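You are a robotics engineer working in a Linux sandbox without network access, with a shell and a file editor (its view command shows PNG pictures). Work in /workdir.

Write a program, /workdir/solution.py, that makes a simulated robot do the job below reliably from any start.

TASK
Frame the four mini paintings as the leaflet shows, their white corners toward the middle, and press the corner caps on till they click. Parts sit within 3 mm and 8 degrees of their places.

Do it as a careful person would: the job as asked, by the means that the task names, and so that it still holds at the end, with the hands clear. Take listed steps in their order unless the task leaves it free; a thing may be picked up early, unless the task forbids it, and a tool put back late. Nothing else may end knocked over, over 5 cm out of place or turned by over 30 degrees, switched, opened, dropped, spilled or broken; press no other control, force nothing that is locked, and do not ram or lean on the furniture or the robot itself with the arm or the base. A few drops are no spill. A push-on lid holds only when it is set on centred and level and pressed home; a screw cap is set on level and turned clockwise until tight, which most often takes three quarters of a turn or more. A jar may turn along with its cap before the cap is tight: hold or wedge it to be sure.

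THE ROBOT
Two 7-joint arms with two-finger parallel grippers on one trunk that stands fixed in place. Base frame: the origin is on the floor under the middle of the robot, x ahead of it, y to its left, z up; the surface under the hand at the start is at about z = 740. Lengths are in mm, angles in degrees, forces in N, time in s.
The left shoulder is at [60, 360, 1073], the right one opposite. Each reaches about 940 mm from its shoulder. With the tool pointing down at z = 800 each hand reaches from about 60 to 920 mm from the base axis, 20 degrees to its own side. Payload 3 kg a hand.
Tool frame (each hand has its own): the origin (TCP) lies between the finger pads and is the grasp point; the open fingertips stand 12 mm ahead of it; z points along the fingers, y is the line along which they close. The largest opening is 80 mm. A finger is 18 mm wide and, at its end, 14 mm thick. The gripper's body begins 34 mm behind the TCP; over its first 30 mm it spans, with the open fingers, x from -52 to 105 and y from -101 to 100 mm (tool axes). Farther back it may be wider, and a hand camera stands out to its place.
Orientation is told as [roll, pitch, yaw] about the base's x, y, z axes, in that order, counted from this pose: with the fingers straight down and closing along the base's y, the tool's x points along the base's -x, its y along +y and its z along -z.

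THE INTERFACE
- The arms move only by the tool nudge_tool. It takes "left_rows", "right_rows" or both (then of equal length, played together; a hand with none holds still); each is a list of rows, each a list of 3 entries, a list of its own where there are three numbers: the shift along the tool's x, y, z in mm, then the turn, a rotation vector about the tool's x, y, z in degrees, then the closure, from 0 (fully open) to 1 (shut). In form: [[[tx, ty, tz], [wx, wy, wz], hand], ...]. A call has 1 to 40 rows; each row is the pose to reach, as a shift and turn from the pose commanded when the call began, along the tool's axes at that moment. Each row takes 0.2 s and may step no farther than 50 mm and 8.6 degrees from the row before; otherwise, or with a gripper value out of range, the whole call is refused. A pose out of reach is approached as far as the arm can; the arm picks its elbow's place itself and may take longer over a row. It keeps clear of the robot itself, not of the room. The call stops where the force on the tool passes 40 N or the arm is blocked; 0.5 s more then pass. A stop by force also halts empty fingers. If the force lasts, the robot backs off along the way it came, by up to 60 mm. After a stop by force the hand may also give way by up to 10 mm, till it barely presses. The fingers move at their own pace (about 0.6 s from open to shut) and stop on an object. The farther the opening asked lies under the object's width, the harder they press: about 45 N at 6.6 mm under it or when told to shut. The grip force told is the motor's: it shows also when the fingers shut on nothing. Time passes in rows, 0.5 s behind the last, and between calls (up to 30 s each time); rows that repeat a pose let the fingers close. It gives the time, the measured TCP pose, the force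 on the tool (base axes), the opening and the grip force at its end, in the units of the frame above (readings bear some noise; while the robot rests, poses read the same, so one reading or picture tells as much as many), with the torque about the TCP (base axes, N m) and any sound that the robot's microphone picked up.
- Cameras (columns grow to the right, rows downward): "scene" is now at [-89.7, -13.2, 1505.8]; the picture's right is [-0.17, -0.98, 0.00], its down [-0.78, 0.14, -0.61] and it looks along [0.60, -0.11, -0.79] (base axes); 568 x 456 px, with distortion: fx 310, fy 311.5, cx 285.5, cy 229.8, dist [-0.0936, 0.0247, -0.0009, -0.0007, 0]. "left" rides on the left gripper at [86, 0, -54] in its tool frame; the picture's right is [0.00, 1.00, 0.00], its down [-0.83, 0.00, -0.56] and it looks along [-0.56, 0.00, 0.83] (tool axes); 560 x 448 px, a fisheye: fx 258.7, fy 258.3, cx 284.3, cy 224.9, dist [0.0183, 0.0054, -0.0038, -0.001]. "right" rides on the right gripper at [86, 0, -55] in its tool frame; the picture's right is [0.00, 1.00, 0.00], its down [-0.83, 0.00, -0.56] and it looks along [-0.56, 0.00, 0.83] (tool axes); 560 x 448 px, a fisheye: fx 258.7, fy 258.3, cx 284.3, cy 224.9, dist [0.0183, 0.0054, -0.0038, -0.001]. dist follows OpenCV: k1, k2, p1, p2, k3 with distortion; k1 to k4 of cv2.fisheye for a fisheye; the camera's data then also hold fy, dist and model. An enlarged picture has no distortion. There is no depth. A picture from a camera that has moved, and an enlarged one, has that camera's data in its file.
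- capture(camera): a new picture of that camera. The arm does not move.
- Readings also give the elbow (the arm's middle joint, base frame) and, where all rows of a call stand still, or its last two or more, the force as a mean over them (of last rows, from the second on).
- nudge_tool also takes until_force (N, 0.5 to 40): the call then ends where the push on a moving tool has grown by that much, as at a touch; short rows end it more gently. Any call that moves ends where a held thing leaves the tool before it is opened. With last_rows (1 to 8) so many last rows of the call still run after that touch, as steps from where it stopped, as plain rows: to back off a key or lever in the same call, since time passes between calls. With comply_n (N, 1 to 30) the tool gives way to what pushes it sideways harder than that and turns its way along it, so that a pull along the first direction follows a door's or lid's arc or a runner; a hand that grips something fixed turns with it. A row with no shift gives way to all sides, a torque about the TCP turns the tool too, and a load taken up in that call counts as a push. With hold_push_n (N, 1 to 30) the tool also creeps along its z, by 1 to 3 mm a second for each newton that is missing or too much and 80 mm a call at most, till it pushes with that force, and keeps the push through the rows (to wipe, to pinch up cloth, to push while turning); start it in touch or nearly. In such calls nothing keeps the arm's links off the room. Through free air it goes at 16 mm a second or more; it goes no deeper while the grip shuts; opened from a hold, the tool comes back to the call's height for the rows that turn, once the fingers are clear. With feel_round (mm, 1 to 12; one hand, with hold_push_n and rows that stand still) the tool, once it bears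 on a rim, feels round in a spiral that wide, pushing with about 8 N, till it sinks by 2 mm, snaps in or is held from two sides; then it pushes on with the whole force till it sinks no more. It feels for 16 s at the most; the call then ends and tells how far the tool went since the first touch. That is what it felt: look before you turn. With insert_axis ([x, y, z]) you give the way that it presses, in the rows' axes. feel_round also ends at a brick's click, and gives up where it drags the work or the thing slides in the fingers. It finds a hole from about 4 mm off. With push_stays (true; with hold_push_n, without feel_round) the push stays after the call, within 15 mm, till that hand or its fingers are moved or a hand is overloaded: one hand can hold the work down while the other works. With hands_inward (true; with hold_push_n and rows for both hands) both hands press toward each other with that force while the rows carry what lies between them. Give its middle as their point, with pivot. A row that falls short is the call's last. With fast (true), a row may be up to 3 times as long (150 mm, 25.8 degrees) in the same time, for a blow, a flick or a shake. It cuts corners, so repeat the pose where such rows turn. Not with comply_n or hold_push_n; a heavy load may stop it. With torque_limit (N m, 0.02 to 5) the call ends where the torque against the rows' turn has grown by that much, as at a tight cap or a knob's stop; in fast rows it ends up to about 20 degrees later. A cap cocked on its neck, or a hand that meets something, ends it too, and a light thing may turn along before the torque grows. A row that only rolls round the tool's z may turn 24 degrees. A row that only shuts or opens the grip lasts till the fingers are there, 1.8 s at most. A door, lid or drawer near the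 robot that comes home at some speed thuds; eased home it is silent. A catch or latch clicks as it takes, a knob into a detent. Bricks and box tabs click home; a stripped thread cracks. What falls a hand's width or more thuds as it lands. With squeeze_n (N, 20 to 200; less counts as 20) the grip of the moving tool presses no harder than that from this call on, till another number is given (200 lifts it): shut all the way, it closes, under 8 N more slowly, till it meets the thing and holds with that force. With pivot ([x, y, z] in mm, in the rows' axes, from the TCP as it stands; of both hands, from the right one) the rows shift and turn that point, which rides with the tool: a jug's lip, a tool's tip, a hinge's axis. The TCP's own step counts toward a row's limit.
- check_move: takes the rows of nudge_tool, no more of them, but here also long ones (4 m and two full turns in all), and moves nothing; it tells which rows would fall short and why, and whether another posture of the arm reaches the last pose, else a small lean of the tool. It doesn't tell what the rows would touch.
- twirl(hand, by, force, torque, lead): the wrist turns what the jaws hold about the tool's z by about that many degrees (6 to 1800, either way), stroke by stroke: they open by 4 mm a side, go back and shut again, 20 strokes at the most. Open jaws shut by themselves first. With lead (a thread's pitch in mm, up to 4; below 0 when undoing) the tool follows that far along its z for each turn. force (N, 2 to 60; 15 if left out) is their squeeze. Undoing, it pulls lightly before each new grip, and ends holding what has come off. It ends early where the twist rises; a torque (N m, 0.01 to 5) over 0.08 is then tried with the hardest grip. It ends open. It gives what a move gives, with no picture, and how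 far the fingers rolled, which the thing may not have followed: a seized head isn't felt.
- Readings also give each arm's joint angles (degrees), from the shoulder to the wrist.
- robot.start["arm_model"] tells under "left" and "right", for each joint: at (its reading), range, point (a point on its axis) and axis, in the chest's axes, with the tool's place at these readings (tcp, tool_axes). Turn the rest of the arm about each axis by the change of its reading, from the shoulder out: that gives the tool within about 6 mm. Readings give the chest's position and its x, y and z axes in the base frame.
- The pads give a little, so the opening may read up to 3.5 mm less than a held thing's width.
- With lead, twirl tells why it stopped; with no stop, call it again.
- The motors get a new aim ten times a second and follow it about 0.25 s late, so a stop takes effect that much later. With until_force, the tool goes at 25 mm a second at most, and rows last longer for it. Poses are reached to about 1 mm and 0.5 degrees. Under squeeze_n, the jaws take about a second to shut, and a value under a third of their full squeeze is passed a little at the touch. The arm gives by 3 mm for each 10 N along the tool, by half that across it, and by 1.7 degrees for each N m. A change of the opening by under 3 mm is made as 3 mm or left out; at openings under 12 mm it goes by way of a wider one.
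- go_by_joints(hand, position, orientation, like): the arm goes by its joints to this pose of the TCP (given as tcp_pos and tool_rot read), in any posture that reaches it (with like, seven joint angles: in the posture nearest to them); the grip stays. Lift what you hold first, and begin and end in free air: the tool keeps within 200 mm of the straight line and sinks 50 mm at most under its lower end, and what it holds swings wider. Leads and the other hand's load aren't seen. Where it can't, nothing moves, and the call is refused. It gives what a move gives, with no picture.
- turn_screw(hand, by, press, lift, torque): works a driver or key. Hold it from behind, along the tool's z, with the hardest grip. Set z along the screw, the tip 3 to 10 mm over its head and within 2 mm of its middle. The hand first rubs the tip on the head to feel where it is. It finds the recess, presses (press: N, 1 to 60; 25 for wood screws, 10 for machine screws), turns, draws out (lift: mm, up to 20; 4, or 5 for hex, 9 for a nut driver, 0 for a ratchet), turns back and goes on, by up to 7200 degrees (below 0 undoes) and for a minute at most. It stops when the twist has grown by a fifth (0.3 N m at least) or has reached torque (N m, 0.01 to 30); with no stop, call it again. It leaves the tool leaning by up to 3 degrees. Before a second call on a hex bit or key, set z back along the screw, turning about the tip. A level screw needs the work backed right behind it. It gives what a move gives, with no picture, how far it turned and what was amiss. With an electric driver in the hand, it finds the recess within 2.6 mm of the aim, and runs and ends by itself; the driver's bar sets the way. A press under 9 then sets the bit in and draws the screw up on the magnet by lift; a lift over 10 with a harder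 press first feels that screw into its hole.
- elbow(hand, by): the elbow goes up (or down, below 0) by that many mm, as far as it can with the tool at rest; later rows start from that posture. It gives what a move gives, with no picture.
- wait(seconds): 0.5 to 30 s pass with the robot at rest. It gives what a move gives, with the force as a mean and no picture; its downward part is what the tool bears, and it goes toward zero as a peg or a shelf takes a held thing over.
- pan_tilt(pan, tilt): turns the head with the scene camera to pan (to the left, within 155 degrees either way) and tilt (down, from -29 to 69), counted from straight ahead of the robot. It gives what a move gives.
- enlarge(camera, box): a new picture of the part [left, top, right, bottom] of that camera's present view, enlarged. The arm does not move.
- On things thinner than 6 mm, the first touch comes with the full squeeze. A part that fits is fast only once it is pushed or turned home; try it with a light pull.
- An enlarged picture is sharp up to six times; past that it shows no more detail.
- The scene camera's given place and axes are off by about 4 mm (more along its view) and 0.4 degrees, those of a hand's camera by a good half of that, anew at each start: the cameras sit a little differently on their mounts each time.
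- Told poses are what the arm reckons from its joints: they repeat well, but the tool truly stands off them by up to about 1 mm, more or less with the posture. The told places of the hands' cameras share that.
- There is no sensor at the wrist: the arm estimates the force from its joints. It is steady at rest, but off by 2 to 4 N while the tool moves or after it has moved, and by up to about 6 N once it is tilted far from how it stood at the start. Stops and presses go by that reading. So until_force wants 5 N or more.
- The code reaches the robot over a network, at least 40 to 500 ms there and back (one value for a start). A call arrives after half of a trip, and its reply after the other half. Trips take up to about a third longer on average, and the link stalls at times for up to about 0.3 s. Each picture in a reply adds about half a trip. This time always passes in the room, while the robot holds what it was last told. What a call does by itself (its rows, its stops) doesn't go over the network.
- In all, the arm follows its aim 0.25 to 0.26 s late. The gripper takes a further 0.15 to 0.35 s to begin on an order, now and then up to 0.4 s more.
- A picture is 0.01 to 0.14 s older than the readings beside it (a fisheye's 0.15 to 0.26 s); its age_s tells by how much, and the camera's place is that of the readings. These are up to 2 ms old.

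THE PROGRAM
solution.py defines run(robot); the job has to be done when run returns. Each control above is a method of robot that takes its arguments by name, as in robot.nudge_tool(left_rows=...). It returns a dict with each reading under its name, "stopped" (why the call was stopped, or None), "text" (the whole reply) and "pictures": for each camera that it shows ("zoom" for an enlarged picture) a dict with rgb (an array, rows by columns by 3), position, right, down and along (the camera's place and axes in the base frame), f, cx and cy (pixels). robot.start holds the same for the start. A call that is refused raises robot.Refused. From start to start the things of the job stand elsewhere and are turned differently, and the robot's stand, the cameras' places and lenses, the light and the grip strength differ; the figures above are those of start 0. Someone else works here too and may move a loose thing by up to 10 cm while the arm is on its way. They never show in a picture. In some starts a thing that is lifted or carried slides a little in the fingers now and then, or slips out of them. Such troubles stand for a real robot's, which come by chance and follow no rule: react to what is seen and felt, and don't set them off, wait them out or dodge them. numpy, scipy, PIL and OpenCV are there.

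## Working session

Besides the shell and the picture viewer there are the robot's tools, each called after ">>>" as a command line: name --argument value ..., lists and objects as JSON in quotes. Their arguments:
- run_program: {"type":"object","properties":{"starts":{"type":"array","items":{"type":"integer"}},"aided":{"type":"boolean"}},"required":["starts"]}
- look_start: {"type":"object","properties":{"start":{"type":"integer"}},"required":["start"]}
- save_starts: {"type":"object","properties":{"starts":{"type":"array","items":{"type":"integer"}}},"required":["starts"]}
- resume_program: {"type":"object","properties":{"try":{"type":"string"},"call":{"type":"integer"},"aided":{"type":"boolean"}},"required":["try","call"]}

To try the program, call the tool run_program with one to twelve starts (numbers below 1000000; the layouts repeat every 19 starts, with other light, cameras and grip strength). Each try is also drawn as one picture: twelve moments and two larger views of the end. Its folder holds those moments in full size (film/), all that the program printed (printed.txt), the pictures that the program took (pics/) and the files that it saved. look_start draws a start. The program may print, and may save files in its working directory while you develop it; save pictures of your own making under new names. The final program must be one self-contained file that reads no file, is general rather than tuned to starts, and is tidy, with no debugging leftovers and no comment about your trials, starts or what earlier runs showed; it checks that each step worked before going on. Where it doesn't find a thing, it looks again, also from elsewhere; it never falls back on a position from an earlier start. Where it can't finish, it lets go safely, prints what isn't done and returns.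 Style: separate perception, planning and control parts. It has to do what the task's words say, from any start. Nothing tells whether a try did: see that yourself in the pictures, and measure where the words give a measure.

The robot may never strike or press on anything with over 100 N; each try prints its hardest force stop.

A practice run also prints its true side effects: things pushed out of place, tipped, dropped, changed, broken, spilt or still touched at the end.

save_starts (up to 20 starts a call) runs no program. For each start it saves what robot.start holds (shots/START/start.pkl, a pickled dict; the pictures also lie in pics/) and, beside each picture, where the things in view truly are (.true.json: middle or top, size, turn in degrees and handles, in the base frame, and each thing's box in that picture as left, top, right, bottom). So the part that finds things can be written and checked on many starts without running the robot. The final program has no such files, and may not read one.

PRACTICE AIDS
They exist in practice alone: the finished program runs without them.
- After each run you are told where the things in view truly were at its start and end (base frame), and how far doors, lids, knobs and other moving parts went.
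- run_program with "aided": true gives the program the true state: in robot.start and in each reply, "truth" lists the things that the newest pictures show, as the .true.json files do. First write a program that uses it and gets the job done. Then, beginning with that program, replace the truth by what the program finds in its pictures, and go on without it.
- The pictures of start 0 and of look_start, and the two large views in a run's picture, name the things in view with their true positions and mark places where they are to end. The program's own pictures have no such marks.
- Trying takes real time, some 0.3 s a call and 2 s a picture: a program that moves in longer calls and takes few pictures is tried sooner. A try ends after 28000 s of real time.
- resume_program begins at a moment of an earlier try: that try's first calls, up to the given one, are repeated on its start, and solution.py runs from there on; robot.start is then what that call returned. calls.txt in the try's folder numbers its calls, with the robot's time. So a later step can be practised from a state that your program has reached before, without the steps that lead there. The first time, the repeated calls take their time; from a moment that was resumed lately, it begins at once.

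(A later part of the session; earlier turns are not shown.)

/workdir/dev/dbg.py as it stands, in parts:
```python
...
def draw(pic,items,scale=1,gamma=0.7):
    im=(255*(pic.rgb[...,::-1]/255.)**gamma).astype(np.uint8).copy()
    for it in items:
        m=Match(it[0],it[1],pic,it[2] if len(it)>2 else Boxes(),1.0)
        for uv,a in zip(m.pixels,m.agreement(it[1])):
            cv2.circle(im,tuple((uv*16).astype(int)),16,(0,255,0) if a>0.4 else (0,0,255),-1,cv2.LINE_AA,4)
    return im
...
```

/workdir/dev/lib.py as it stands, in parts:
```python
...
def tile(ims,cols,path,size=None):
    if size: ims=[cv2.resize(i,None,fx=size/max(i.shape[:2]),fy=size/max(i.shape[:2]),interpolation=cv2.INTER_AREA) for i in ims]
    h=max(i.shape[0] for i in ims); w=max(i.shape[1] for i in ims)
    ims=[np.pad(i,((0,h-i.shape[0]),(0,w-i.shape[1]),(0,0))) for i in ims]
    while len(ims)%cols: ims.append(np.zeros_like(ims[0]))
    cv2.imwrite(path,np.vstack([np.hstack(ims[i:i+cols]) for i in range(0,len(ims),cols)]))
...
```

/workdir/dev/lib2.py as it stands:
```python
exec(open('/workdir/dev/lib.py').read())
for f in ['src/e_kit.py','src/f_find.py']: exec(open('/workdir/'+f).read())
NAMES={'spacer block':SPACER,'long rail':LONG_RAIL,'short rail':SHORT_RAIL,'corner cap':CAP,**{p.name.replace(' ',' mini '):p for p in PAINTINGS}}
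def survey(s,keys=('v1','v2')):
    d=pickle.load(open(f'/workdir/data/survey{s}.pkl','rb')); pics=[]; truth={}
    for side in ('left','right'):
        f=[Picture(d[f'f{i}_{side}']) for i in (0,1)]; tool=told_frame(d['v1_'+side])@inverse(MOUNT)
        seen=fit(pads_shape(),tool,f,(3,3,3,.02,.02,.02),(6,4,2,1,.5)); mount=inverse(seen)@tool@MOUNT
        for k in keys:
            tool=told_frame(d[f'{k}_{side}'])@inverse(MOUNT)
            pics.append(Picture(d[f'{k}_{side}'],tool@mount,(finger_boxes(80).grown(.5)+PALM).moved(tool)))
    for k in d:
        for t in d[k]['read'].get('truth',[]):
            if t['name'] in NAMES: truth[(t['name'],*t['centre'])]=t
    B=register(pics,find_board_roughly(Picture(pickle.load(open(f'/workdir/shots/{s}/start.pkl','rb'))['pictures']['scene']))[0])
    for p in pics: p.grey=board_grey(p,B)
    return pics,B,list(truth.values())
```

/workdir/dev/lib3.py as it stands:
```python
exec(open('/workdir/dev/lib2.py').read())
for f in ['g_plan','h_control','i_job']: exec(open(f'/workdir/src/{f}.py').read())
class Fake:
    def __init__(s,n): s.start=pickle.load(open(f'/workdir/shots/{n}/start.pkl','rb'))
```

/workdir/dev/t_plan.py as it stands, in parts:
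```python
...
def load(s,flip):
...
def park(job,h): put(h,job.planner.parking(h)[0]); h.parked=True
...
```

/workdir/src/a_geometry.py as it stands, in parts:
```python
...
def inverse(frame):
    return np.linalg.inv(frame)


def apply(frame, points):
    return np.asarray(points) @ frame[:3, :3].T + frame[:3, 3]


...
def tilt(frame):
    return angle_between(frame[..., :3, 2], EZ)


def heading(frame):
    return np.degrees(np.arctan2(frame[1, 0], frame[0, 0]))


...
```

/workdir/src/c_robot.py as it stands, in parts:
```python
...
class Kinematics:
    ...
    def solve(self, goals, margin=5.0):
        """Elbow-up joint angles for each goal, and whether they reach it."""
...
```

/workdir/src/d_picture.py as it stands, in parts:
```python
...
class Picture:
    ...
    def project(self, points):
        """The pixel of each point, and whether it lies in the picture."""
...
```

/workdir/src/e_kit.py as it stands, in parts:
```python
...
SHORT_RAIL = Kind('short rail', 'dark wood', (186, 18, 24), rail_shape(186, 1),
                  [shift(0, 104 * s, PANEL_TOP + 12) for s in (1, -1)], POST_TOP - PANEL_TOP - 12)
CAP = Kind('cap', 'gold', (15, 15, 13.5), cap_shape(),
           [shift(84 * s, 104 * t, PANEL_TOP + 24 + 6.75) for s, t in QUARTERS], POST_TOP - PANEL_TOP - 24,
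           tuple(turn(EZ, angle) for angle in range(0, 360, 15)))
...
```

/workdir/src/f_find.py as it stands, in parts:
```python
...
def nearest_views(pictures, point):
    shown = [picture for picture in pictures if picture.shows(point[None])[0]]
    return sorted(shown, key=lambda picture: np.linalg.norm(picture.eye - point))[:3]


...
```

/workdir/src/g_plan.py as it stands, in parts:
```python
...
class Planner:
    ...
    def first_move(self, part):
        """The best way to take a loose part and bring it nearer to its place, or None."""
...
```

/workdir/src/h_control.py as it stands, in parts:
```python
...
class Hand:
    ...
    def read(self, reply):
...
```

```bash
cd /workdir; cat > dev/t.py <<'E'
import sys; sys.argv=['',1]
exec(open('/workdir/dev/t_plan.py').read())
job=load(5,1); sc=job.scene
for h in job.hands: park(job,h)
p=[p for p in sc.parts if p.kind is SHORT_RAIL and tilt(p.frame)>60][0]
m=job.planner.first_move(p); T=m.target@m.hold.grip; T2=m.target@m.takeover.grip
print(m.hand.side,T,T2,m.hand.kinematics.solve(T),sep='\n')
for s in (3,4,8,14):
    job=load(s,1); sc=job.scene; B,L,f,truth=pickle.load(open(f'/workdir/data/scene{s}.pkl','rb'))
    for p in sc.parts:
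        b=apply(inverse(sc.board),p.frame[:3,3])
        if p.kind is CAP and b[0]>145: print(s,b,'leaflet',L[:3,3],heading(L),'in leaflet',apply(inverse(L),b))
        if p.kind.slender and b[2]<0: print(s,p.kind.name,b,(inverse(sc.board)@p.frame)[:3,:3].round(2).tolist())
E
OMP_NUM_THREADS=1 python3 dev/t.py
```

```text
right
[[  0.64  -0.54   0.54 563.55]
 [ -0.77  -0.45   0.45  -0.14]
 [ -0.    -0.71  -0.71 924.17]
 [  0.     0.     0.     1.  ]]
[[ -0.73   0.42  -0.54 525.42]
 [  0.68   0.58  -0.45  54.57]
 [  0.12  -0.7   -0.71 932.36]
 [  0.     0.     0.     1.  ]]
(array([[  14.51,   23.14,   22.39,  136.83,    6.85,  -23.39, -105.74]]), array([ True]))
3 long rail [-94.28 377.72  -5.55] [[-1.0, -0.06, -0.0], [0.06, -1.0, 0.0], [-0.0, 0.0, 1.0]]
3 [188.01  71.97 -10.5 ] leaflet [208.  40. -18.] -5.999999999999999 in leaflet [-23.22  29.71   7.5 ]
4 [ 164.23 -107.64  -11.  ] leaflet [220.  32. -18.] -7.999999999999998 in leaflet [ -35.79 -146.05    7.  ]
8 short rail [ -32.01 -376.21   -8.93] [[1.0, 0.0, -0.03], [0.03, 0.0, 1.0], [0.0, -1.0, 0.0]]
8 [153.35 100.47 -10.5 ] leaflet [ 212. -112.  -18.] 8.0 in leaflet [-28.51 218.56   7.5 ]
14 [163.96  24.25 -11.  ] leaflet [188.  88. -18.] -4.0 in leaflet [-19.53 -65.27   7.  ]
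```

```bash
cd /workdir; cat > dev/t.py <<'E'
exec(open('/workdir/dev/lib3.py').read())
ims=[]
for s,pt,r in ((8,(-32,-376,-9),125),(3,(-94,380,-6),140),(3,(188,72,-11),70),(14,(164,24,-11),70)):
    pics,B,truth=pickle.load(open(f'/tmp/s{s}.pkl','rb')); P=apply(B,pt)
    for p in nearest_views(pics,P)[:2]:
        uv=p.project(P)[0]; h=int(258*r/np.linalg.norm(P-p.eye)); im=np.pad(draw(p,[]),((200,200),(200,200),(0,0)))
        u,v=(uv+200).astype(int); ims.append(cv2.resize(im[v-h:v+h,u-h:u+h],(400,400),interpolation=cv2.INTER_CUBIC))
tile(ims,4,'v/p1.png')
E
OMP_NUM_THREADS=1 python3 dev/t.py
```

```text
(no output)
```

View /workdir/v/p1.png

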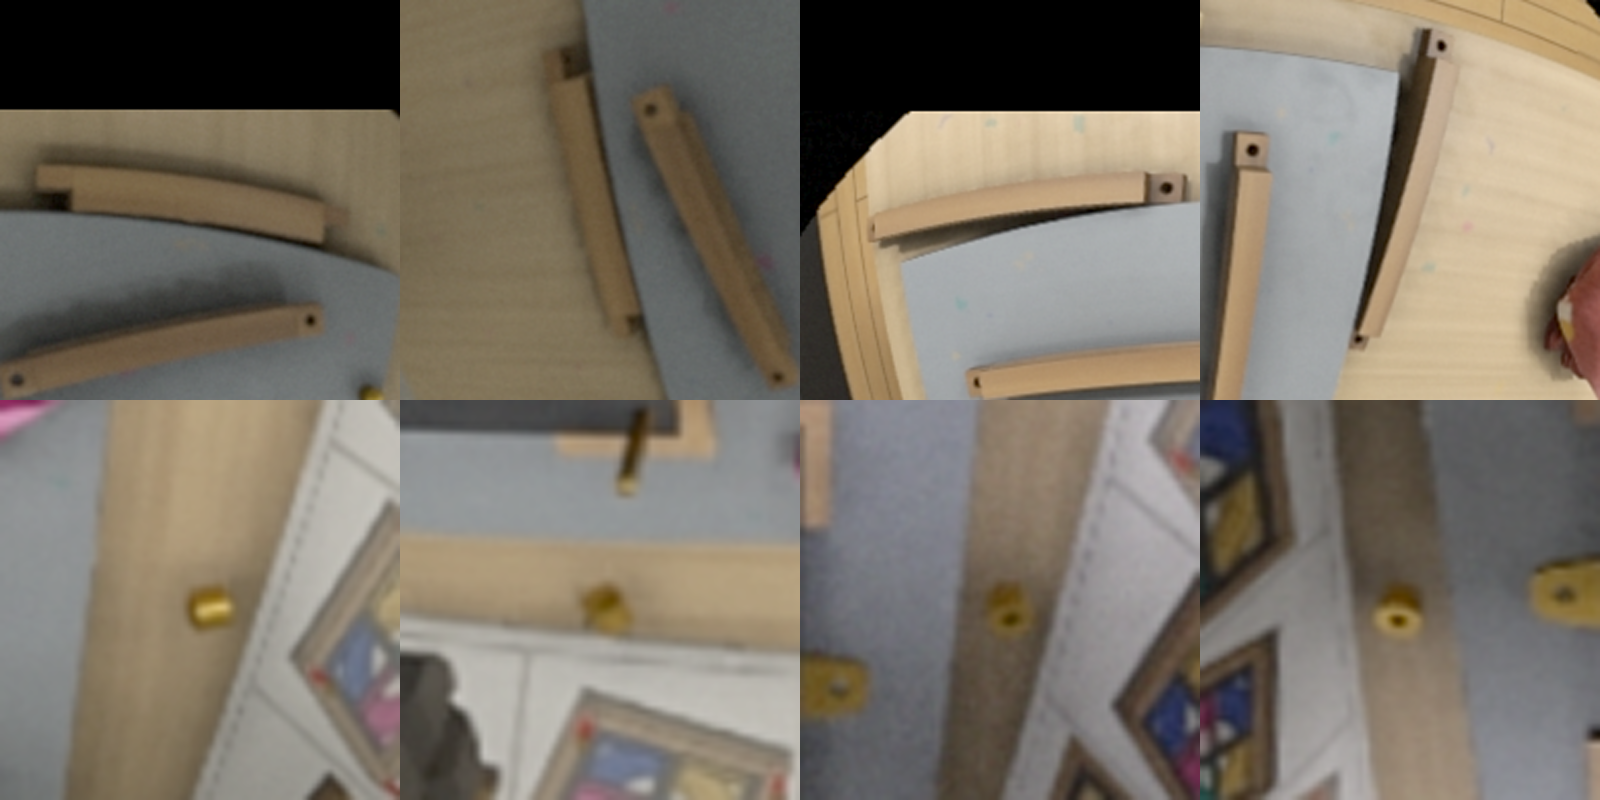

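```bash
cd /workdir && wc -l src/*.py && cat build.sh
```

```text
  188 src/a_geometry.py
   85 src/c_robot.py
  272 src/d_picture.py
  168 src/e_kit.py
  438 src/f_find.py
  348 src/g_plan.py
  156 src/h_control.py
  372 src/i_job.py
 2027 total
#!/bin/sh
cd /workdir; cat src/a_geometry.py src/c_robot.py src/d_picture.py src/e_kit.py src/f_find.py src/g_plan.py src/h_control.py src/i_job.py "$@" > solution.py
```

```bash
cd /workdir && cat src/a_geometry.py src/c_robot.py
```

```text
import itertools
from dataclasses import dataclass
from functools import cache, cached_property

import cv2
import numpy as np
from scipy.spatial.transform import Rotation

# ======================================================================================
# Geometry. Poses are 4 x 4 matrices, lengths mm, angles degrees.
# ======================================================================================

EX, EY, EZ = np.eye(3)


def pose(rotation=None, position=(0, 0, 0)):
    result = np.eye(4)
    if rotation is not None:
        result[:3, :3] = rotation
    result[:3, 3] = position
    return result


def poses(rotations, positions):
    """An array of poses, from rotations and positions that broadcast together."""
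    count = np.broadcast_shapes(np.shape(rotations)[:-2], np.shape(positions)[:-1])
    result = np.tile(np.eye(4), (*count, 1, 1))
    result[..., :3, :3], result[..., :3, 3] = rotations, positions
    return result.reshape(-1, 4, 4)


def grid(*values):
    """All combinations of the values, one to a row."""
    return np.stack(np.meshgrid(*values, indexing='ij'), axis=-1).reshape(-1, len(values)).astype(float)


def shift(x=0.0, y=0.0, z=0.0):
    return pose(None, (x, y, z))


def rot(vector):
    """Rotation matrix (or matrices) of a rotation vector in degrees."""
    return Rotation.from_rotvec(np.asarray(vector, float), degrees=True).as_matrix()


def rotvec(matrix):
    return Rotation.from_matrix(matrix[..., :3, :3]).as_rotvec(degrees=True)


def turn(axis, angle):
    return pose(rot(np.asarray(axis) * angle))


def inverse(frame):
    return np.linalg.inv(frame)


def apply(frame, points):
    return np.asarray(points) @ frame[:3, :3].T + frame[:3, 3]


def apply_each(frames, points):
    """The points as each of the frames places them."""
    return points @ frames[:, :3, :3].transpose(0, 2, 1) + frames[:, None, :3, 3]


def unit(vectors):
    vectors = np.asarray(vectors, float)
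    return vectors / (np.linalg.norm(vectors, axis=-1, keepdims=True) + 1e-12)


def angle_between(a, b):
    return np.degrees(np.arccos(np.clip(np.sum(unit(a) * unit(b), axis=-1), -1, 1)))


def apart(a, b):
    """Distance and angle between two poses."""
    return np.linalg.norm(a[:3, 3] - b[:3, 3]), np.linalg.norm(rotvec(a[:3, :3].T @ b[:3, :3]))


def swing(a, b):
    """The smallest rotation that takes direction a to direction b."""
    axis = np.cross(a, b)
    if np.linalg.norm(axis) < 1e-9:
        axis = np.cross(a, np.eye(3)[np.argmin(np.abs(a))])
    return rot(unit(axis) * angle_between(a, b))


def axes(z, y):
    """The rotation with the given z axis whose y axis is nearest to y."""
    z = unit(z)
    x = unit(np.cross(y, z))
    return np.column_stack([x, np.cross(z, x), z])


def mixed(start, end, share):
    """The pose that share of the way from start to end."""
    way = rotvec(start[:3, :3].T @ end[:3, :3])
    return pose(start[:3, :3] @ rot(way * share), start[:3, 3] + share * (end - start)[:3, 3])


def dense(path, pace):
    """Poses along a path, after its first, no farther apart than pace and 8 degrees."""
    steps = []
    for start, end in zip(path, path[1:]):
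        distance, angle = apart(start, end)
        count = int(np.ceil(max(distance / pace, angle / 8.2, 1e-6)))
        steps += [mixed(start, end, (k + 1) / count) for k in range(count)]
    return steps


def raised(frame, height):
    return shift(z=height) @ frame


def tilt(frame):
    return angle_between(frame[..., :3, 2], EZ)


def heading(frame):
    return np.degrees(np.arctan2(frame[1, 0], frame[0, 0]))


class Boxes:
    """A set of oriented boxes."""

    SIGNS = np.array(list(itertools.product((-1.0, 1.0), repeat=3)))

    def __init__(self, frames=(), halves=()):
        self.frames = np.asarray(frames, float).reshape(-1, 4, 4)
        self.halves = np.asarray(halves, float).reshape(-1, 3)

    @classmethod
    def spanning(cls, *spans):
        """Boxes along the axes, each given as (x0, x1, y0, y1, z0, z1)."""
        spans = np.asarray(spans, float).reshape(-1, 3, 2)
        return cls([pose(None, span.mean(1)) for span in spans], np.ptp(spans, axis=2) / 2)

    def __len__(self):
        return len(self.halves)

    def __add__(self, other):
        return Boxes(np.concatenate([self.frames, other.frames]), np.concatenate([self.halves, other.halves]))

    def moved(self, frame):
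        return Boxes(frame @ self.frames, self.halves)

    def grown(self, margin):
        return Boxes(self.frames, self.halves + margin)

    def corners(self):
        local = self.SIGNS[None] * self.halves[:, None]
        return (local @ self.frames[:, :3, :3].transpose(0, 2, 1) + self.frames[:, None, :3, 3]).reshape(-1, 3)

    def touching(self, other):
        """For each box, whether it overlaps any of the other boxes."""
        mine, theirs = self.frames[:, :3, :3].transpose(0, 2, 1), other.frames[:, :3, :3].transpose(0, 2, 1)
        offsets = other.frames[None, :, :3, 3] - self.frames[:, None, :3, 3]
        spans = (self.halves[:, None] @ np.abs(mine)) + (other.halves[:, None] @ np.abs(theirs))[:, 0]
        i, j = np.nonzero(np.all(np.abs(offsets) < spans, axis=2))
        mine, theirs = mine[i], theirs[j]
        lines = np.concatenate([mine, theirs, np.cross(mine[:, :, None], theirs[:, None]).reshape(-1, 9, 3)], axis=1)
        reach = sum(np.abs(lines @ rows.transpose(0, 2, 1)) @ halves[:, :, None]
                    for rows, halves in ((mine, self.halves[i]), (theirs, other.halves[j])))
        parted = np.any(np.abs(lines @ offsets[i, j][:, :, None]) > reach + 1e-6, axis=(1, 2))
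        return np.bincount(i[~parted], minlength=len(self)) > 0

    def fit_at(self, frames, other):
        """For each of the frames, whether these boxes, placed by it, stay clear of the other boxes."""
        frames = np.reshape(frames, (-1, 4, 4))
        clear = np.empty(len(frames), bool)
        for first in range(0, len(frames), 300):
            some = frames[first:first + 300]
            placed = Boxes(some[:, None] @ self.frames, np.tile(self.halves, (len(some), 1)))
            clear[first:first + 300] = ~placed.touching(other).reshape(len(some), -1).any(1)
        return clear

    def hide(self, eye, points):
        """Which of the points the boxes hide from the eye."""
        hidden = np.zeros(len(points), bool)
        for frame, half in zip(self.frames, self.halves):
            start = (eye - frame[:3, 3]) @ frame[:3, :3]
            ray = (points - eye) @ frame[:3, :3]
            ray = np.where(np.abs(ray) < 1e-9, 1e-9, ray)
            a, b = (-half - start) / ray, (half - start) / ray
            enter, leave = np.minimum(a, b).max(1), np.maximum(a, b).min(1)
            hidden |= (enter < leave) & (enter < 1) & (leave > 0)
        return hidden


# ======================================================================================
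# The robot's own shape and kinematics
# ======================================================================================

TOOL_DOWN = np.diag([-1.0, 1.0, -1.0])


class Kinematics:
    """One arm's joints, from the model that the robot tells at the start."""

    def __init__(self, start, side):
        model = start['arm_model'][side]
        chest = pose(np.array(start['chest axes']).T, start['chest position'])
        self.home = np.array(model['at'])
        self.low, self.high = np.array(model['range']).T
        self.points = apply(chest, model['point'])
        self.axes = unit(np.array(model['axis']) @ chest[:3, :3].T)
        self.tool = chest @ pose(Rotation.from_matrix(np.array(model['tool_axes']).T).as_matrix(), model['tcp'])
        self.shoulder = self.points[1]

    def forward(self, joints):
        """For each row of joint angles: the tool's pose, and a point on each joint's axis with that axis."""
        count = len(joints)
        turns = rot(((joints - self.home)[:, :, None] * self.axes).reshape(-1, 3)).reshape(count, 7, 3, 3)
        frame = np.tile(np.eye(4), (count, 1, 1))
        step = frame.copy()
        points, lines = np.empty((2, count, 7, 3))
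        for k in range(7):
            points[:, k] = frame[:, :3, :3] @ self.points[k] + frame[:, :3, 3]
            lines[:, k] = frame[:, :3, :3] @ self.axes[k]
            step[:, :3, :3] = turns[:, k]
            step[:, :3, 3] = self.points[k] - turns[:, k] @ self.points[k]
            frame = frame @ step
        return frame @ self.tool, points, lines

    def solve(self, goals, margin=5.0):
        """Elbow-up joint angles for each goal, and whether they reach it."""
        goals = np.asarray(goals).reshape(-1, 4, 4)
        low, high = self.low + margin, self.high - margin
        low[3] += 25.0
        rest = np.array([0.0, 20.0, 0.0, 120.0, 0.0, 45.0, 0.0])
        joints = np.tile(rest, (len(goals), 1))
        way = goals[:, :3, 3] - 150 * goals[:, :3, 2] - self.shoulder
        joints[:, 0] = np.degrees(np.arctan2(way[:, 1], way[:, 0])) * self.axes[0, 2]
        tools, _, lines = self.forward(joints)
        local = tools[:, :3, :3].transpose(0, 2, 1) @ goals[:, :3, :3]
        twist = np.degrees(np.arctan2(local[:, 1, 0] - local[:, 0, 1], local[:, 0, 0] + local[:, 1, 1]))
        middle = (low[6] + high[6]) / 2
        joints[:, 6] = (twist * np.sum(lines[:, 6] * tools[:, :3, 2], 1) - middle + 180) % 360 - 180 + middle
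        ease = np.array([1.0, 1.0, 0.4, 1.0, 1.0, 1.0, 1.0])
        for _ in range(45):
            joints = np.clip(joints, low, high)
            tools, points, lines = self.forward(joints)
            error = np.hstack([(goals[:, :3, 3] - tools[:, :3, 3]) / 300,
                               np.radians(rotvec(goals[:, :3, :3] @ tools[:, :3, :3].transpose(0, 2, 1)))])
            if np.abs(error).max() < 2e-3:
                break
            rows = np.concatenate([np.cross(lines, tools[:, None, :3, 3] - points) / 300, lines], axis=2)
            free = np.tile(ease, (len(goals), 1))
            for _ in range(2):
                scaled = rows * free[:, :, None]
                normal = rows.transpose(0, 2, 1) @ scaled + 2e-3 * np.eye(6)
                step = np.degrees(scaled @ np.linalg.solve(normal, error[:, :, None]))[:, :, 0]
                free[((joints <= low) & (step < 0)) | ((joints >= high) & (step > 0))] = 0
            joints = joints + step * np.minimum(1, 15 / (np.abs(step).max(1, keepdims=True) + 1e-9))
        return np.clip(joints, low, high), (np.abs(error).max(1) < 4e-3) & (np.abs(joints[:, 2]) < 75)


def finger_boxes(gap, widest=None):
    """The fingers, in the tool's frame, over all openings from gap to widest."""
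    inner, outer = gap / 2, (gap if widest is None else widest) / 2
    steps = ((0.0, 13.5, -6.0, 12.0), (3.0, 20.0, -14.0, -6.0), (7.0, 27.0, -34.0, -14.0))
    return Boxes.spanning(*[(-9, 9, *sorted((side * (inner + near), side * (outer + far))), back, front)
                            for near, far, back, front in steps for side in (-1, 1)])


PALM = Boxes.spanning((-22, 22, -102, 102, -100, -34))
HAND = PALM + Boxes.spanning((-53, -22, -17, 17, -110, -58), (60, 106, -22, 22, -110, -42),
                             (-58, 58, -58, 58, -300, -112))


def arm_base_boxes(shoulder):
    return Boxes.spanning((-150, 85, -95, 95, -340, -110), (-130, 130, -130, 130, -110, 80)).moved(pose(None, shoulder))
```

```bash
cd /workdir && cat src/d_picture.py src/e_kit.py
```

```text
# ======================================================================================
# Perception: pictures, and fitting outlines to their edges
# ======================================================================================

def told_frame(shot):
    """The pose that the robot tells for the camera of a picture."""
    told = np.column_stack([shot['right'], shot['down'], shot['along']])
    return pose(Rotation.from_matrix(told).as_matrix(), shot['position'])


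class Picture:
    """A picture with the pose of its camera. blinds are boxes of the robot that stand in its view."""

    FAINT = 0.022
    DIRECTIONS = 8

    def __init__(self, shot, frame=None, blinds=Boxes(), grey=(100.0, 100.0, 100.0)):
        self.frame = told_frame(shot) if frame is None else frame
        self.rgb = shot['rgb'].astype(np.float32)
        self.size = np.array(self.rgb.shape[1::-1])
        self.focal = np.array([shot['f'], shot.get('fy', shot['f'])])
        self.centre = np.array([shot['cx'], shot['cy']])
        self.model, self.dist = shot.get('model'), shot.get('dist')
        self.blinds, self.grey = blinds, np.array(grey)
        self._blurred = {}

    @property
    def eye(self):
        return self.frame[:3, 3]

    def correct(self, change):
        self.frame, self.blinds = change @ self.frame, self.blinds.moved(change)

    def project(self, points):
        """The pixel of each point, and whether it lies in the picture."""
        local = (np.asarray(points) - self.eye) @ self.frame[:3, :3]
        x, y, z = local[..., 0], local[..., 1], local[..., 2]
        if self.model == 'fisheye':
            radius = np.hypot(x, y) + 1e-9
            angle = np.arctan2(radius, z)
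            scale = angle * np.polyval([*self.dist[::-1], 1.0], angle * angle) / radius
            u, v, ahead = x * scale, y * scale, angle < 1.05
        else:
            ahead = z > 0.3 * np.hypot(x, y)
            z = np.maximum(z, 1.0)
            u, v = x / z, y / z
            if self.model:
                k1, k2, p1, p2, k3 = self.dist
                r2 = np.minimum(u * u + v * v, 4.0)
                scale = 1 + r2 * (k1 + r2 * (k2 + r2 * k3))
                u, v = (u * scale + 2 * p1 * u * v + p2 * (r2 + 2 * u * u),
                        v * scale + p1 * (r2 + 2 * v * v) + 2 * p2 * u * v)
        pixels = np.stack([u, v], axis=-1) * self.focal + self.centre
        return pixels, ahead & np.all((pixels > 3) & (pixels < self.size - 4), axis=-1)

    def shows(self, points, *occluders):
        seen = self.project(points)[1]
        for boxes in (self.blinds, *occluders):
            seen &= ~boxes.hide(self.eye, points)
        return seen

    def sample(self, pixels, blur=0.6):
        """The colours at an array of pixels."""
        if blur not in self._blurred:
            self._blurred[blur] = cv2.GaussianBlur(self.rgb, (0, 0), blur)
        flat = np.asarray(pixels, np.float32).reshape(-1, 2)
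        padded = np.resize(flat, (len(flat) // 1024 + 1, 1024, 2))
        colours = cv2.remap(self._blurred[blur], padded, None, cv2.INTER_LINEAR, borderMode=cv2.BORDER_REPLICATE)
        return colours.reshape(-1, 3)[:len(flat)].reshape(*np.shape(pixels)[:-1], 3)

    def colours(self, points, blur=0.6):
        """The colours at points in the room, balanced so that the work board is (1, 1, 1)."""
        return self.sample(self.project(points)[0], blur) / self.grey

    @classmethod
    def edge_strength(cls, slope, slant, colour):
        """From 0 to 1, how clear an edge is, given the change of colour per pixel across and along it."""
        contrast = np.maximum(slope - 1.2 * slant, 0) / (np.linalg.norm(colour, axis=-1) + 30)
        return contrast ** 2 / (contrast ** 2 + cls.FAINT ** 2)

    @cached_property
    def edge_maps(self):
        """For each direction and pixel, how clearly an edge runs that way nearby."""
        smooth = cv2.GaussianBlur(self.rgb, (0, 0), 0.7)
        down, right = np.gradient(smooth, axis=(0, 1))
        maps = []
        for angle in np.arange(self.DIRECTIONS) * np.pi / self.DIRECTIONS:
            c, s = np.float32(np.cos(angle)), np.float32(np.sin(angle))
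            slope, slant = np.linalg.norm(c * down - s * right, axis=2), np.linalg.norm(c * right + s * down, axis=2)
            strength = cv2.GaussianBlur(self.edge_strength(slope, slant, smooth), (0, 0), 0.8)
            maps.append(cv2.dilate(strength, np.ones((3, 3))))
        return np.array(maps)

    @cached_property
    def spot_map(self):
        """For each pixel, how clearly a small dark spot lies nearby."""
        light = np.log(cv2.GaussianBlur(self.rgb.mean(2), (0, 0), 0.7) + 4)
        lines = [np.ones((1, 15)), np.ones((15, 1)), np.eye(11), np.eye(11)[::-1]]
        depth = np.min([cv2.morphologyEx(light, cv2.MORPH_BLACKHAT, line.astype(np.uint8)) for line in lines], axis=0)
        return cv2.dilate(np.clip(depth / 0.4 - 0.2, 0, 1), np.ones((5, 5)))

    def cells(self, pixels):
        return tuple(np.moveaxis(np.clip(np.rint(pixels).astype(int), 0, self.size - 1), -1, 0)[::-1])

    def dark_spots(self, points):
        return self.spot_map[self.cells(self.project(points)[0])]

    def edges(self, points, tangents):
        """How clearly an edge runs near each point along its tangent."""
        pixels = self.project(points)[0]
        along = self.project(points + tangents)[0] - pixels
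        way = np.rint(np.arctan2(along[..., 1], along[..., 0]) / np.pi * self.DIRECTIONS).astype(int)
        return self.edge_maps[(way % self.DIRECTIONS, *self.cells(pixels))]


class Shape:
    """What shows of a thing: sharp edges, turned surfaces, and the solids that hide them."""

    def __init__(self, solids=Boxes()):
        self.solids = solids
        self.points, self.tangents = np.empty((2, 0, 3))
        self.normals = np.empty((0, 2, 3))
        self.weights = np.empty(0)
        self.turned, self.holes = np.empty((0, 6)), np.empty((0, 4))

    def add(self, points, tangents, first, second, weight):
        points, tangents, first, second = np.broadcast_arrays(points, tangents, first, second)
        self.points = np.vstack([self.points, points])
        self.tangents = np.vstack([self.tangents, tangents])
        self.normals = np.vstack([self.normals, np.stack([first, second], axis=1)])
        self.weights = np.append(self.weights, np.full(len(points), weight))

    def line(self, start, end, first, second=None, step=3.0, weight=1.0):
        """An edge between the faces with the normals first and second."""
        start, end = np.array(start, float), np.array(end, float)
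        count = max(2, round(np.linalg.norm(end - start) / step))
        points = start + ((np.arange(count) + 0.5) / count)[:, None] * (end - start)
        self.add(points, unit(end - start), first, first if second is None else second, weight)

    def box(self, span, step=3.0, weight=1.0, skip=()):
        """The edges of a box, but for those of the faces (axis, side) in skip."""
        span = np.reshape(span, (3, 2))
        for along in range(3):
            a, b = (along + 1) % 3, (along + 2) % 3
            for i, j in itertools.product((0, 1), repeat=2):
                if (a, i) not in skip and (b, j) not in skip:
                    ends = np.zeros((2, 3))
                    ends[:, along], ends[:, a], ends[:, b] = span[along], span[a, i], span[b, j]
                    self.line(*ends, np.eye(3)[a] * (2 * i - 1), np.eye(3)[b] * (2 * j - 1), step, weight)

    def circle(self, centre, radius, facing, rim=False, count=10, weight=1.0):
        """A hole's mouth, or the rim of a cylinder, on a face whose normal is facing * z."""
        angles = np.linspace(0, 2 * np.pi, count, endpoint=False)
        out = np.column_stack([np.cos(angles), np.sin(angles), np.zeros(count)])
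        self.add(centre + radius * out, np.cross(EZ, out), facing * EZ, out if rim else facing * EZ, weight)

    def hole(self, centre, radius, facing):
        self.circle(centre, radius, facing)
        self.holes = np.vstack([self.holes, (*centre, facing)])

    def lathe(self, x, y, radii, heights, slopes=0.0):
        """A surface turned about an upright axis; slopes are the angles of its normals above the level."""
        rows = np.column_stack(np.broadcast_arrays(x, y, radii, heights, np.cos(np.radians(slopes)),
                                                   np.sin(np.radians(slopes))))
        self.turned = np.vstack([self.turned, rows])

    def outline(self, eye):
        """The points, tangents and weights of the edges that face an eye (in the shape's own frame)."""
        facing = np.einsum('nkj,nj->nk', self.normals, unit(eye - self.points)).max(1) > 0.08
        found = [(self.points[facing], self.tangents[facing], self.weights[facing])]
        x, y, radius, z, outward, upward = self.turned.T
        cosine = (radius - upward * (eye[2] - z) / outward) / (np.hypot(eye[0] - x, eye[1] - y) + 1e-6)
        for side in (-1, 1):
            angle = np.arctan2(eye[1] - y, eye[0] - x) + side * np.arccos(np.clip(cosine, -1, 1))
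            points = np.column_stack([x + radius * np.cos(angle), y + radius * np.sin(angle), z])
            normals = np.column_stack([outward * np.cos(angle), outward * np.sin(angle), upward])
            real = np.abs(cosine) < 1
            found.append((points[real], unit(np.cross(normals, eye - points))[real], np.ones(real.sum())))
        points, tangents, weights = map(np.concatenate, zip(*found))
        clear = ~self.solids.grown(-0.6).hide(eye, points)
        return points[clear], tangents[clear], weights[clear]


class Match:
    """The visible edge points of a placed shape, each with the picture's edge found within reach (mm) of it."""

    def __init__(self, shape, frame, picture, occluders, reach):
        local, tangents, weights = shape.outline(apply(inverse(frame), picture.eye))
        seen = picture.shows(apply(frame, local), occluders)
        self.picture, self.local, self.weights = picture, local[seen], weights[seen]
        points, tangents = apply(frame, self.local), tangents[seen] @ frame[:3, :3].T
        pixels = picture.project(points)[0]
        along = picture.project(points + tangents)[0] - pixels
        self.across = unit(along)[:, ::-1] * (1, -1)
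        sideways = picture.project(points + unit(np.cross(tangents, points - picture.eye)))[0] - pixels
        self.scale = np.abs(np.sum(sideways * self.across, axis=1)) + 1e-6
        self.pixels = self.found = pixels
        self.strength = np.zeros(len(points))
        if len(points):
            self._search(unit(along), max(2.0, reach * np.median(self.scale)))

    def _search(self, along, reach):
        step = 1 if reach < 14 else 2 if reach < 28 else 4
        offsets = np.arange(-(reach // step) - 2, reach // step + 3) * step
        line = self.pixels[:, None] + offsets[:, None] * self.across[:, None]
        length = max(1.5 * step, min(4.0, 0.5 * np.median(self.scale)))
        before, middle, after = (self.picture.sample(line + k * length * along[:, None], 0.6 * step)
                                 for k in (-1, 0, 1))
        mean = (before + middle + after) / 3
        slope = np.linalg.norm(mean[:, 2:] - mean[:, :-2], axis=2) / 2
        slant = np.linalg.norm(after - before, axis=2)[:, 1:-1] / (2 * length / step)
        left, peak, right = slope[:, :-2], slope[:, 1:-1], slope[:, 2:]
        strength = Picture.edge_strength(slope, slant, mean[:, 1:-1])[:, 1:-1] * ((peak >= left) & (peak > right))
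        pick = np.arange(len(line)), np.argmax(strength * np.exp(-1.2 * (offsets[2:-2] / reach) ** 2), axis=1)
        fine = (left - right)[pick] / np.minimum(2 * (left - 2 * peak + right)[pick], -1e-6)
        self.found = self.pixels + (offsets[2:-2][pick[1]] + step * np.clip(fine, -0.5, 0.5))[:, None] * self.across
        self.strength = strength[pick]

    def misses(self, frame):
        """How far (mm) each point lies off its edge when the shape is at frame."""
        pixels = self.picture.project(apply(frame, self.local))[0]
        return np.sum((pixels - self.found) * self.across, axis=1) / self.scale

    def agreement(self, frame):
        """For each point, from 0 to 1, how well an edge bears it out."""
        return self.strength * np.exp(-0.5 * (self.misses(frame) / (0.3 + 0.6 / self.scale)) ** 2)


def fit_terms(terms, spread, reaches):
    """Least squares for parameters that are zero give or take spread.

    Each term is (shape, picture, occluders, place), where place(parameters) is the shape's pose.
    """
    spread = np.asarray(spread, float)
    values = np.zeros(len(spread))
    probes = np.diag(np.full(len(spread), 0.02))
    for reach in reaches:
        matches = [Match(shape, place(values), picture, occluders, reach) for shape, picture, occluders, place in terms]

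        def misses(at):
            return np.concatenate([match.misses(term[3](at)) for match, term in zip(matches, terms)])

        noise = np.concatenate([0.15 + 0.5 / match.scale for match in matches])
        trust = np.concatenate([match.strength * match.weights for match in matches]) / noise ** 2
        origin, base = values, misses(values)
        slopes = np.column_stack([(misses(values + probe) - base) / 0.02 for probe in probes])
        for softness in (1.0, 0.6, 0.4, 0.3):
            residual = base + slopes @ (values - origin)
            weight = 0.25 * trust / (1 + (residual / np.maximum(softness * reach, noise)) ** 2) ** 2
            normal = slopes.T @ (slopes * weight[:, None]) + np.diag(spread ** -2)
            values = values - np.linalg.solve(normal, slopes.T @ (weight * residual) + values / spread ** 2)
    return values


def nudged(frame, values, basis=np.eye(3)):
    """The pose shifted and turned about its own origin by six values along the axes of basis."""
    return pose(rot(basis @ values[3:6]) @ frame[:3, :3], frame[:3, 3] + basis @ values[:3])


def fit(shape, frame, pictures, spread, reaches, occluders=Boxes(), basis=np.eye(3)):
    """The pose near frame at which the shape's edges lie on those in the pictures."""
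    terms = [(shape, picture, occluders, lambda values: nudged(frame, values, basis)) for picture in pictures]
    return nudged(frame, fit_terms(terms, spread, reaches), basis)


def support(shape, frame, pictures, occluders=Boxes()):
    """The share of the shape's visible edges that the pictures bear out, and how much of them is visible."""
    matches = [Match(shape, frame, picture, occluders, 1.0) for picture in pictures]
    amount = sum(match.weights.sum() for match in matches)
    return sum(match.weights @ match.agreement(frame) for match in matches) / (amount + 3), amount


# ======================================================================================
# The kit and its leaflet. The board's frame lies on top of the work board, under the
# middle of the back panel, with x toward the panel's hanger.
# ======================================================================================

BOARD_THICKNESS = 18.0
BOARD_SPAN = np.array([[-175.0, 145.0], [-360.0, 360.0]])
PANEL_TOP, PEG_TOP, POST_TOP = 9.0, 21.0, 41.0
LEAFLET_LEAN = 20.0
QUARTERS = ((1, 1), (1, -1), (-1, 1), (-1, -1))
PINS = [(s * x, t * y, top) for s, t in QUARTERS for x, y, top in ((84, 104, POST_TOP), (34, 30, PEG_TOP), (34, 58, PEG_TOP))]
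ACROSS = turn(EZ, -90)


def board_shape():
    """The work board with the back panel in its jig."""
    shape = Shape()
    for s in (-1, 1):
        shape.line((s * 93.9, -70 if s < 0 else 20, PANEL_TOP), (s * 93.9, 70, PANEL_TOP), EZ, step=6)
        shape.line((BOARD_SPAN[0, (s + 1) // 2], -355, 0), (BOARD_SPAN[0, (s + 1) // 2], 355, 0), EZ, step=12)
        shape.line((-170, s * 360, 0), (140, s * 360, 0), EZ, step=12)
    for s, t in QUARTERS:
        shape.line((s * 93.9, t * 75, PANEL_TOP), (s * 93.9, t * 110, PANEL_TOP), EZ, step=5)
        shape.line((s * 90, t * 114, PANEL_TOP), (0, t * 114, PANEL_TOP), EZ, step=6)
        shape.line((s * 101.7, t * 76, 7.4), (s * 101.7, t * 120, 7.4), EZ, step=5)
        shape.line((s * 94, t * 121.7, 7.4), (0, t * 121.7, 7.4), EZ, step=6)
    for x, y, top in PINS:
        shape.lathe(x, y, 3.0, np.arange(PANEL_TOP + 1.5, top - 1.5, 2.5))
        shape.circle((x, y, top - 1.2), 3.0, 1, rim=True)
    return shape


def post_tip_shape():
    """What shows of a corner post above the rails, from the middle of its top."""
    shape = Shape()
    shape.lathe(0, 0, 3.0, np.linspace(-6.5, -2, 8))
    shape.circle((0, 0, -1.2), 3.0, 1, rim=True, count=20)
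    shape.circle((0, 0, 0), 1.8, 1, count=14)
    return shape


def board_boxes(sunk=0.0):
    """The work board and the back panel in its jig, with their tops lower by sunk, and the pins."""
    return Boxes.spanning((*BOARD_SPAN.ravel(), -BOARD_THICKNESS, -sunk), (-102, 102, -122, 122, -5, PANEL_TOP - sunk),
                          (94, 118, -15, 15, -5, PANEL_TOP - sunk),
                          *[(x - 3, x + 3, y - 3, y + 3, PANEL_TOP, top) for x, y, top in PINS])


def spacer_shape():
    span = (-26, 26, -16, 16, -10, 10)
    shape = Shape(Boxes.spanning(span))
    shape.box(span, step=2.5)
    for s, t in QUARTERS:
        shape.hole((s * 14, 0, t * 10), 3.5, t)
    return shape


def painting_shape():
    span = (-35, 35, -25, 25, -8, 8)
    shape = Shape(Boxes.spanning(span))
    shape.box(span, step=2.5)
    return shape


def rail_shape(length, laps):
    """A rail whose half laps are at its top (laps = 1) or its bottom (laps = -1)."""
    end, shoulder = length / 2, length / 2 - 18
    whole, short = (-end, end, -9, 9, *sorted((0, 12 * laps))), (-shoulder, shoulder, -9, 9, *sorted((0, -12 * laps)))
    shape = Shape(Boxes.spanning(whole, short, (-shoulder, shoulder, -9, 9, -2, 2)))
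    shape.box(whole, step=4, weight=0.6, skip=[(2, int(laps < 0))])
    shape.box(short, step=4, weight=0.6, skip=[(2, int(laps > 0))])
    for s, t in QUARTERS:
        shape.line((s * shoulder, t * 9, 0), (s * end, t * 9, 0), -laps * EZ, t * EY)
        shape.line((s * end, t * 9, 0), (s * end, 0, 0), -laps * EZ, s * EX)
        shape.hole((s * (end - 9), 0, 6 * (laps + t)), 3.8, t)
    return shape


def cap_shape():
    shape = Shape()
    shape.circle((0, 0, -6.75), 7.5, -1, rim=True, count=28)
    shape.circle((0, 0, 4.35), 7.5, 1, rim=True, count=28)
    shape.hole((0, 0, -6.75), 3.3, -1)
    shape.lathe(0, 0, 7.5, np.linspace(-5.8, 3.4, 7))
    radii = np.linspace(0.8, 6.8, 9)
    shape.lathe(0, 0, radii, np.sqrt(12.9 ** 2 - radii ** 2) - 6.15, np.degrees(np.arccos(radii / 12.9)))
    return shape


@dataclass(eq=False)
class Kind:
    """A kind of part. Its frame lies in its middle, with x along it and z up in the finished frame."""

    name: str
    tint: str
    size: tuple
    shape: Shape
    places: list
    lead: float
    symmetries: tuple = (np.eye(4), turn(EZ, 180))
    white_corner: tuple = None

    def __post_init__(self):
        self.half = np.array(self.size) / 2
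        self.box = Boxes(np.eye(4), self.half)
        self.solids = self.shape.solids if len(self.shape.solids) else self.box
        self.slender = self.size[0] > 100


def painting(colour, quarter):
    place = shift(34 * quarter[0], 44 * quarter[1], PANEL_TOP + 16) @ ACROSS
    return Kind(f'{colour} painting', colour, (70, 50, 16), painting_shape(), [place], 12.0, (np.eye(4),),
                (29 * quarter[1], -19 * quarter[0], 8))


BOARD, POST_TIP = board_shape(), post_tip_shape()
SPACER = Kind('spacer', 'pale wood', (52, 32, 20), spacer_shape(),
              [shift(34 * s, 44 * t, PANEL_TOP + 10) @ ACROSS for s, t in QUARTERS], PEG_TOP - PANEL_TOP)
PAINTINGS = [painting(*entry) for entry in zip(('teal', 'pink', 'gold', 'blue'), QUARTERS)]
LONG_RAIL = Kind('long rail', 'dark wood', (226, 18, 24), rail_shape(226, -1),
                 [shift(84 * s, 0, PANEL_TOP + 12) @ ACROSS for s in (1, -1)], POST_TOP - PANEL_TOP)
SHORT_RAIL = Kind('short rail', 'dark wood', (186, 18, 24), rail_shape(186, 1),
                  [shift(0, 104 * s, PANEL_TOP + 12) for s in (1, -1)], POST_TOP - PANEL_TOP - 12)
CAP = Kind('cap', 'gold', (15, 15, 13.5), cap_shape(),
           [shift(84 * s, 104 * t, PANEL_TOP + 24 + 6.75) for s, t in QUARTERS], POST_TOP - PANEL_TOP - 24,
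           tuple(turn(EZ, angle) for angle in range(0, 360, 15)))
STEPS = ([SPACER], PAINTINGS, [LONG_RAIL], [SHORT_RAIL], [CAP])
KINDS = [kind for step in STEPS for kind in step]


@dataclass(eq=False)
class Part:
    """A part that has been seen. place is set once it sits in the picture frame."""

    kind: Kind
    frame: np.ndarray
    score: float = 0.0
    place: np.ndarray = None
    held: bool = False
    detours: int = 0
    setbacks: int = 0

    @property
    def solids(self):
        return self.kind.solids.moved(self.frame)


def solids_of(parts):
    return sum((part.solids for part in parts), Boxes())


def leaflet_boxes():
    """The leaflet's tent, from the middle of its lower front edge."""
    face = Boxes.spanning((0, 30, -212, 212, 0, 285)).moved(turn(EY, LEAFLET_LEAN))
    return face + Boxes.spanning((96, 195, -212, 212, 0, 265), (40, 96, -212, 212, 0, 110))


def pads_shape():
    """The edges of the wide open fingers' dark pads, in the tool's frame."""
    shape = Shape()
    for s in (-1, 1):
        shape.line((8.75, s * 49.2, -4.8), (8.75, s * 49.2, 7), EX, step=0.7)
        shape.line((7.75, s * 48.2, -5.8), (-7.75, s * 48.2, -5.8), -EZ, step=0.7)
        shape.line((8.75, s * 41, 9.27), (8.75, s * 47.5, 9.27), EX, step=0.35)
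        shape.line((-8.75, s * 41, -5.8), (-8.75, s * 47.5, -5.8), -EZ, step=0.35)
    return shape
```

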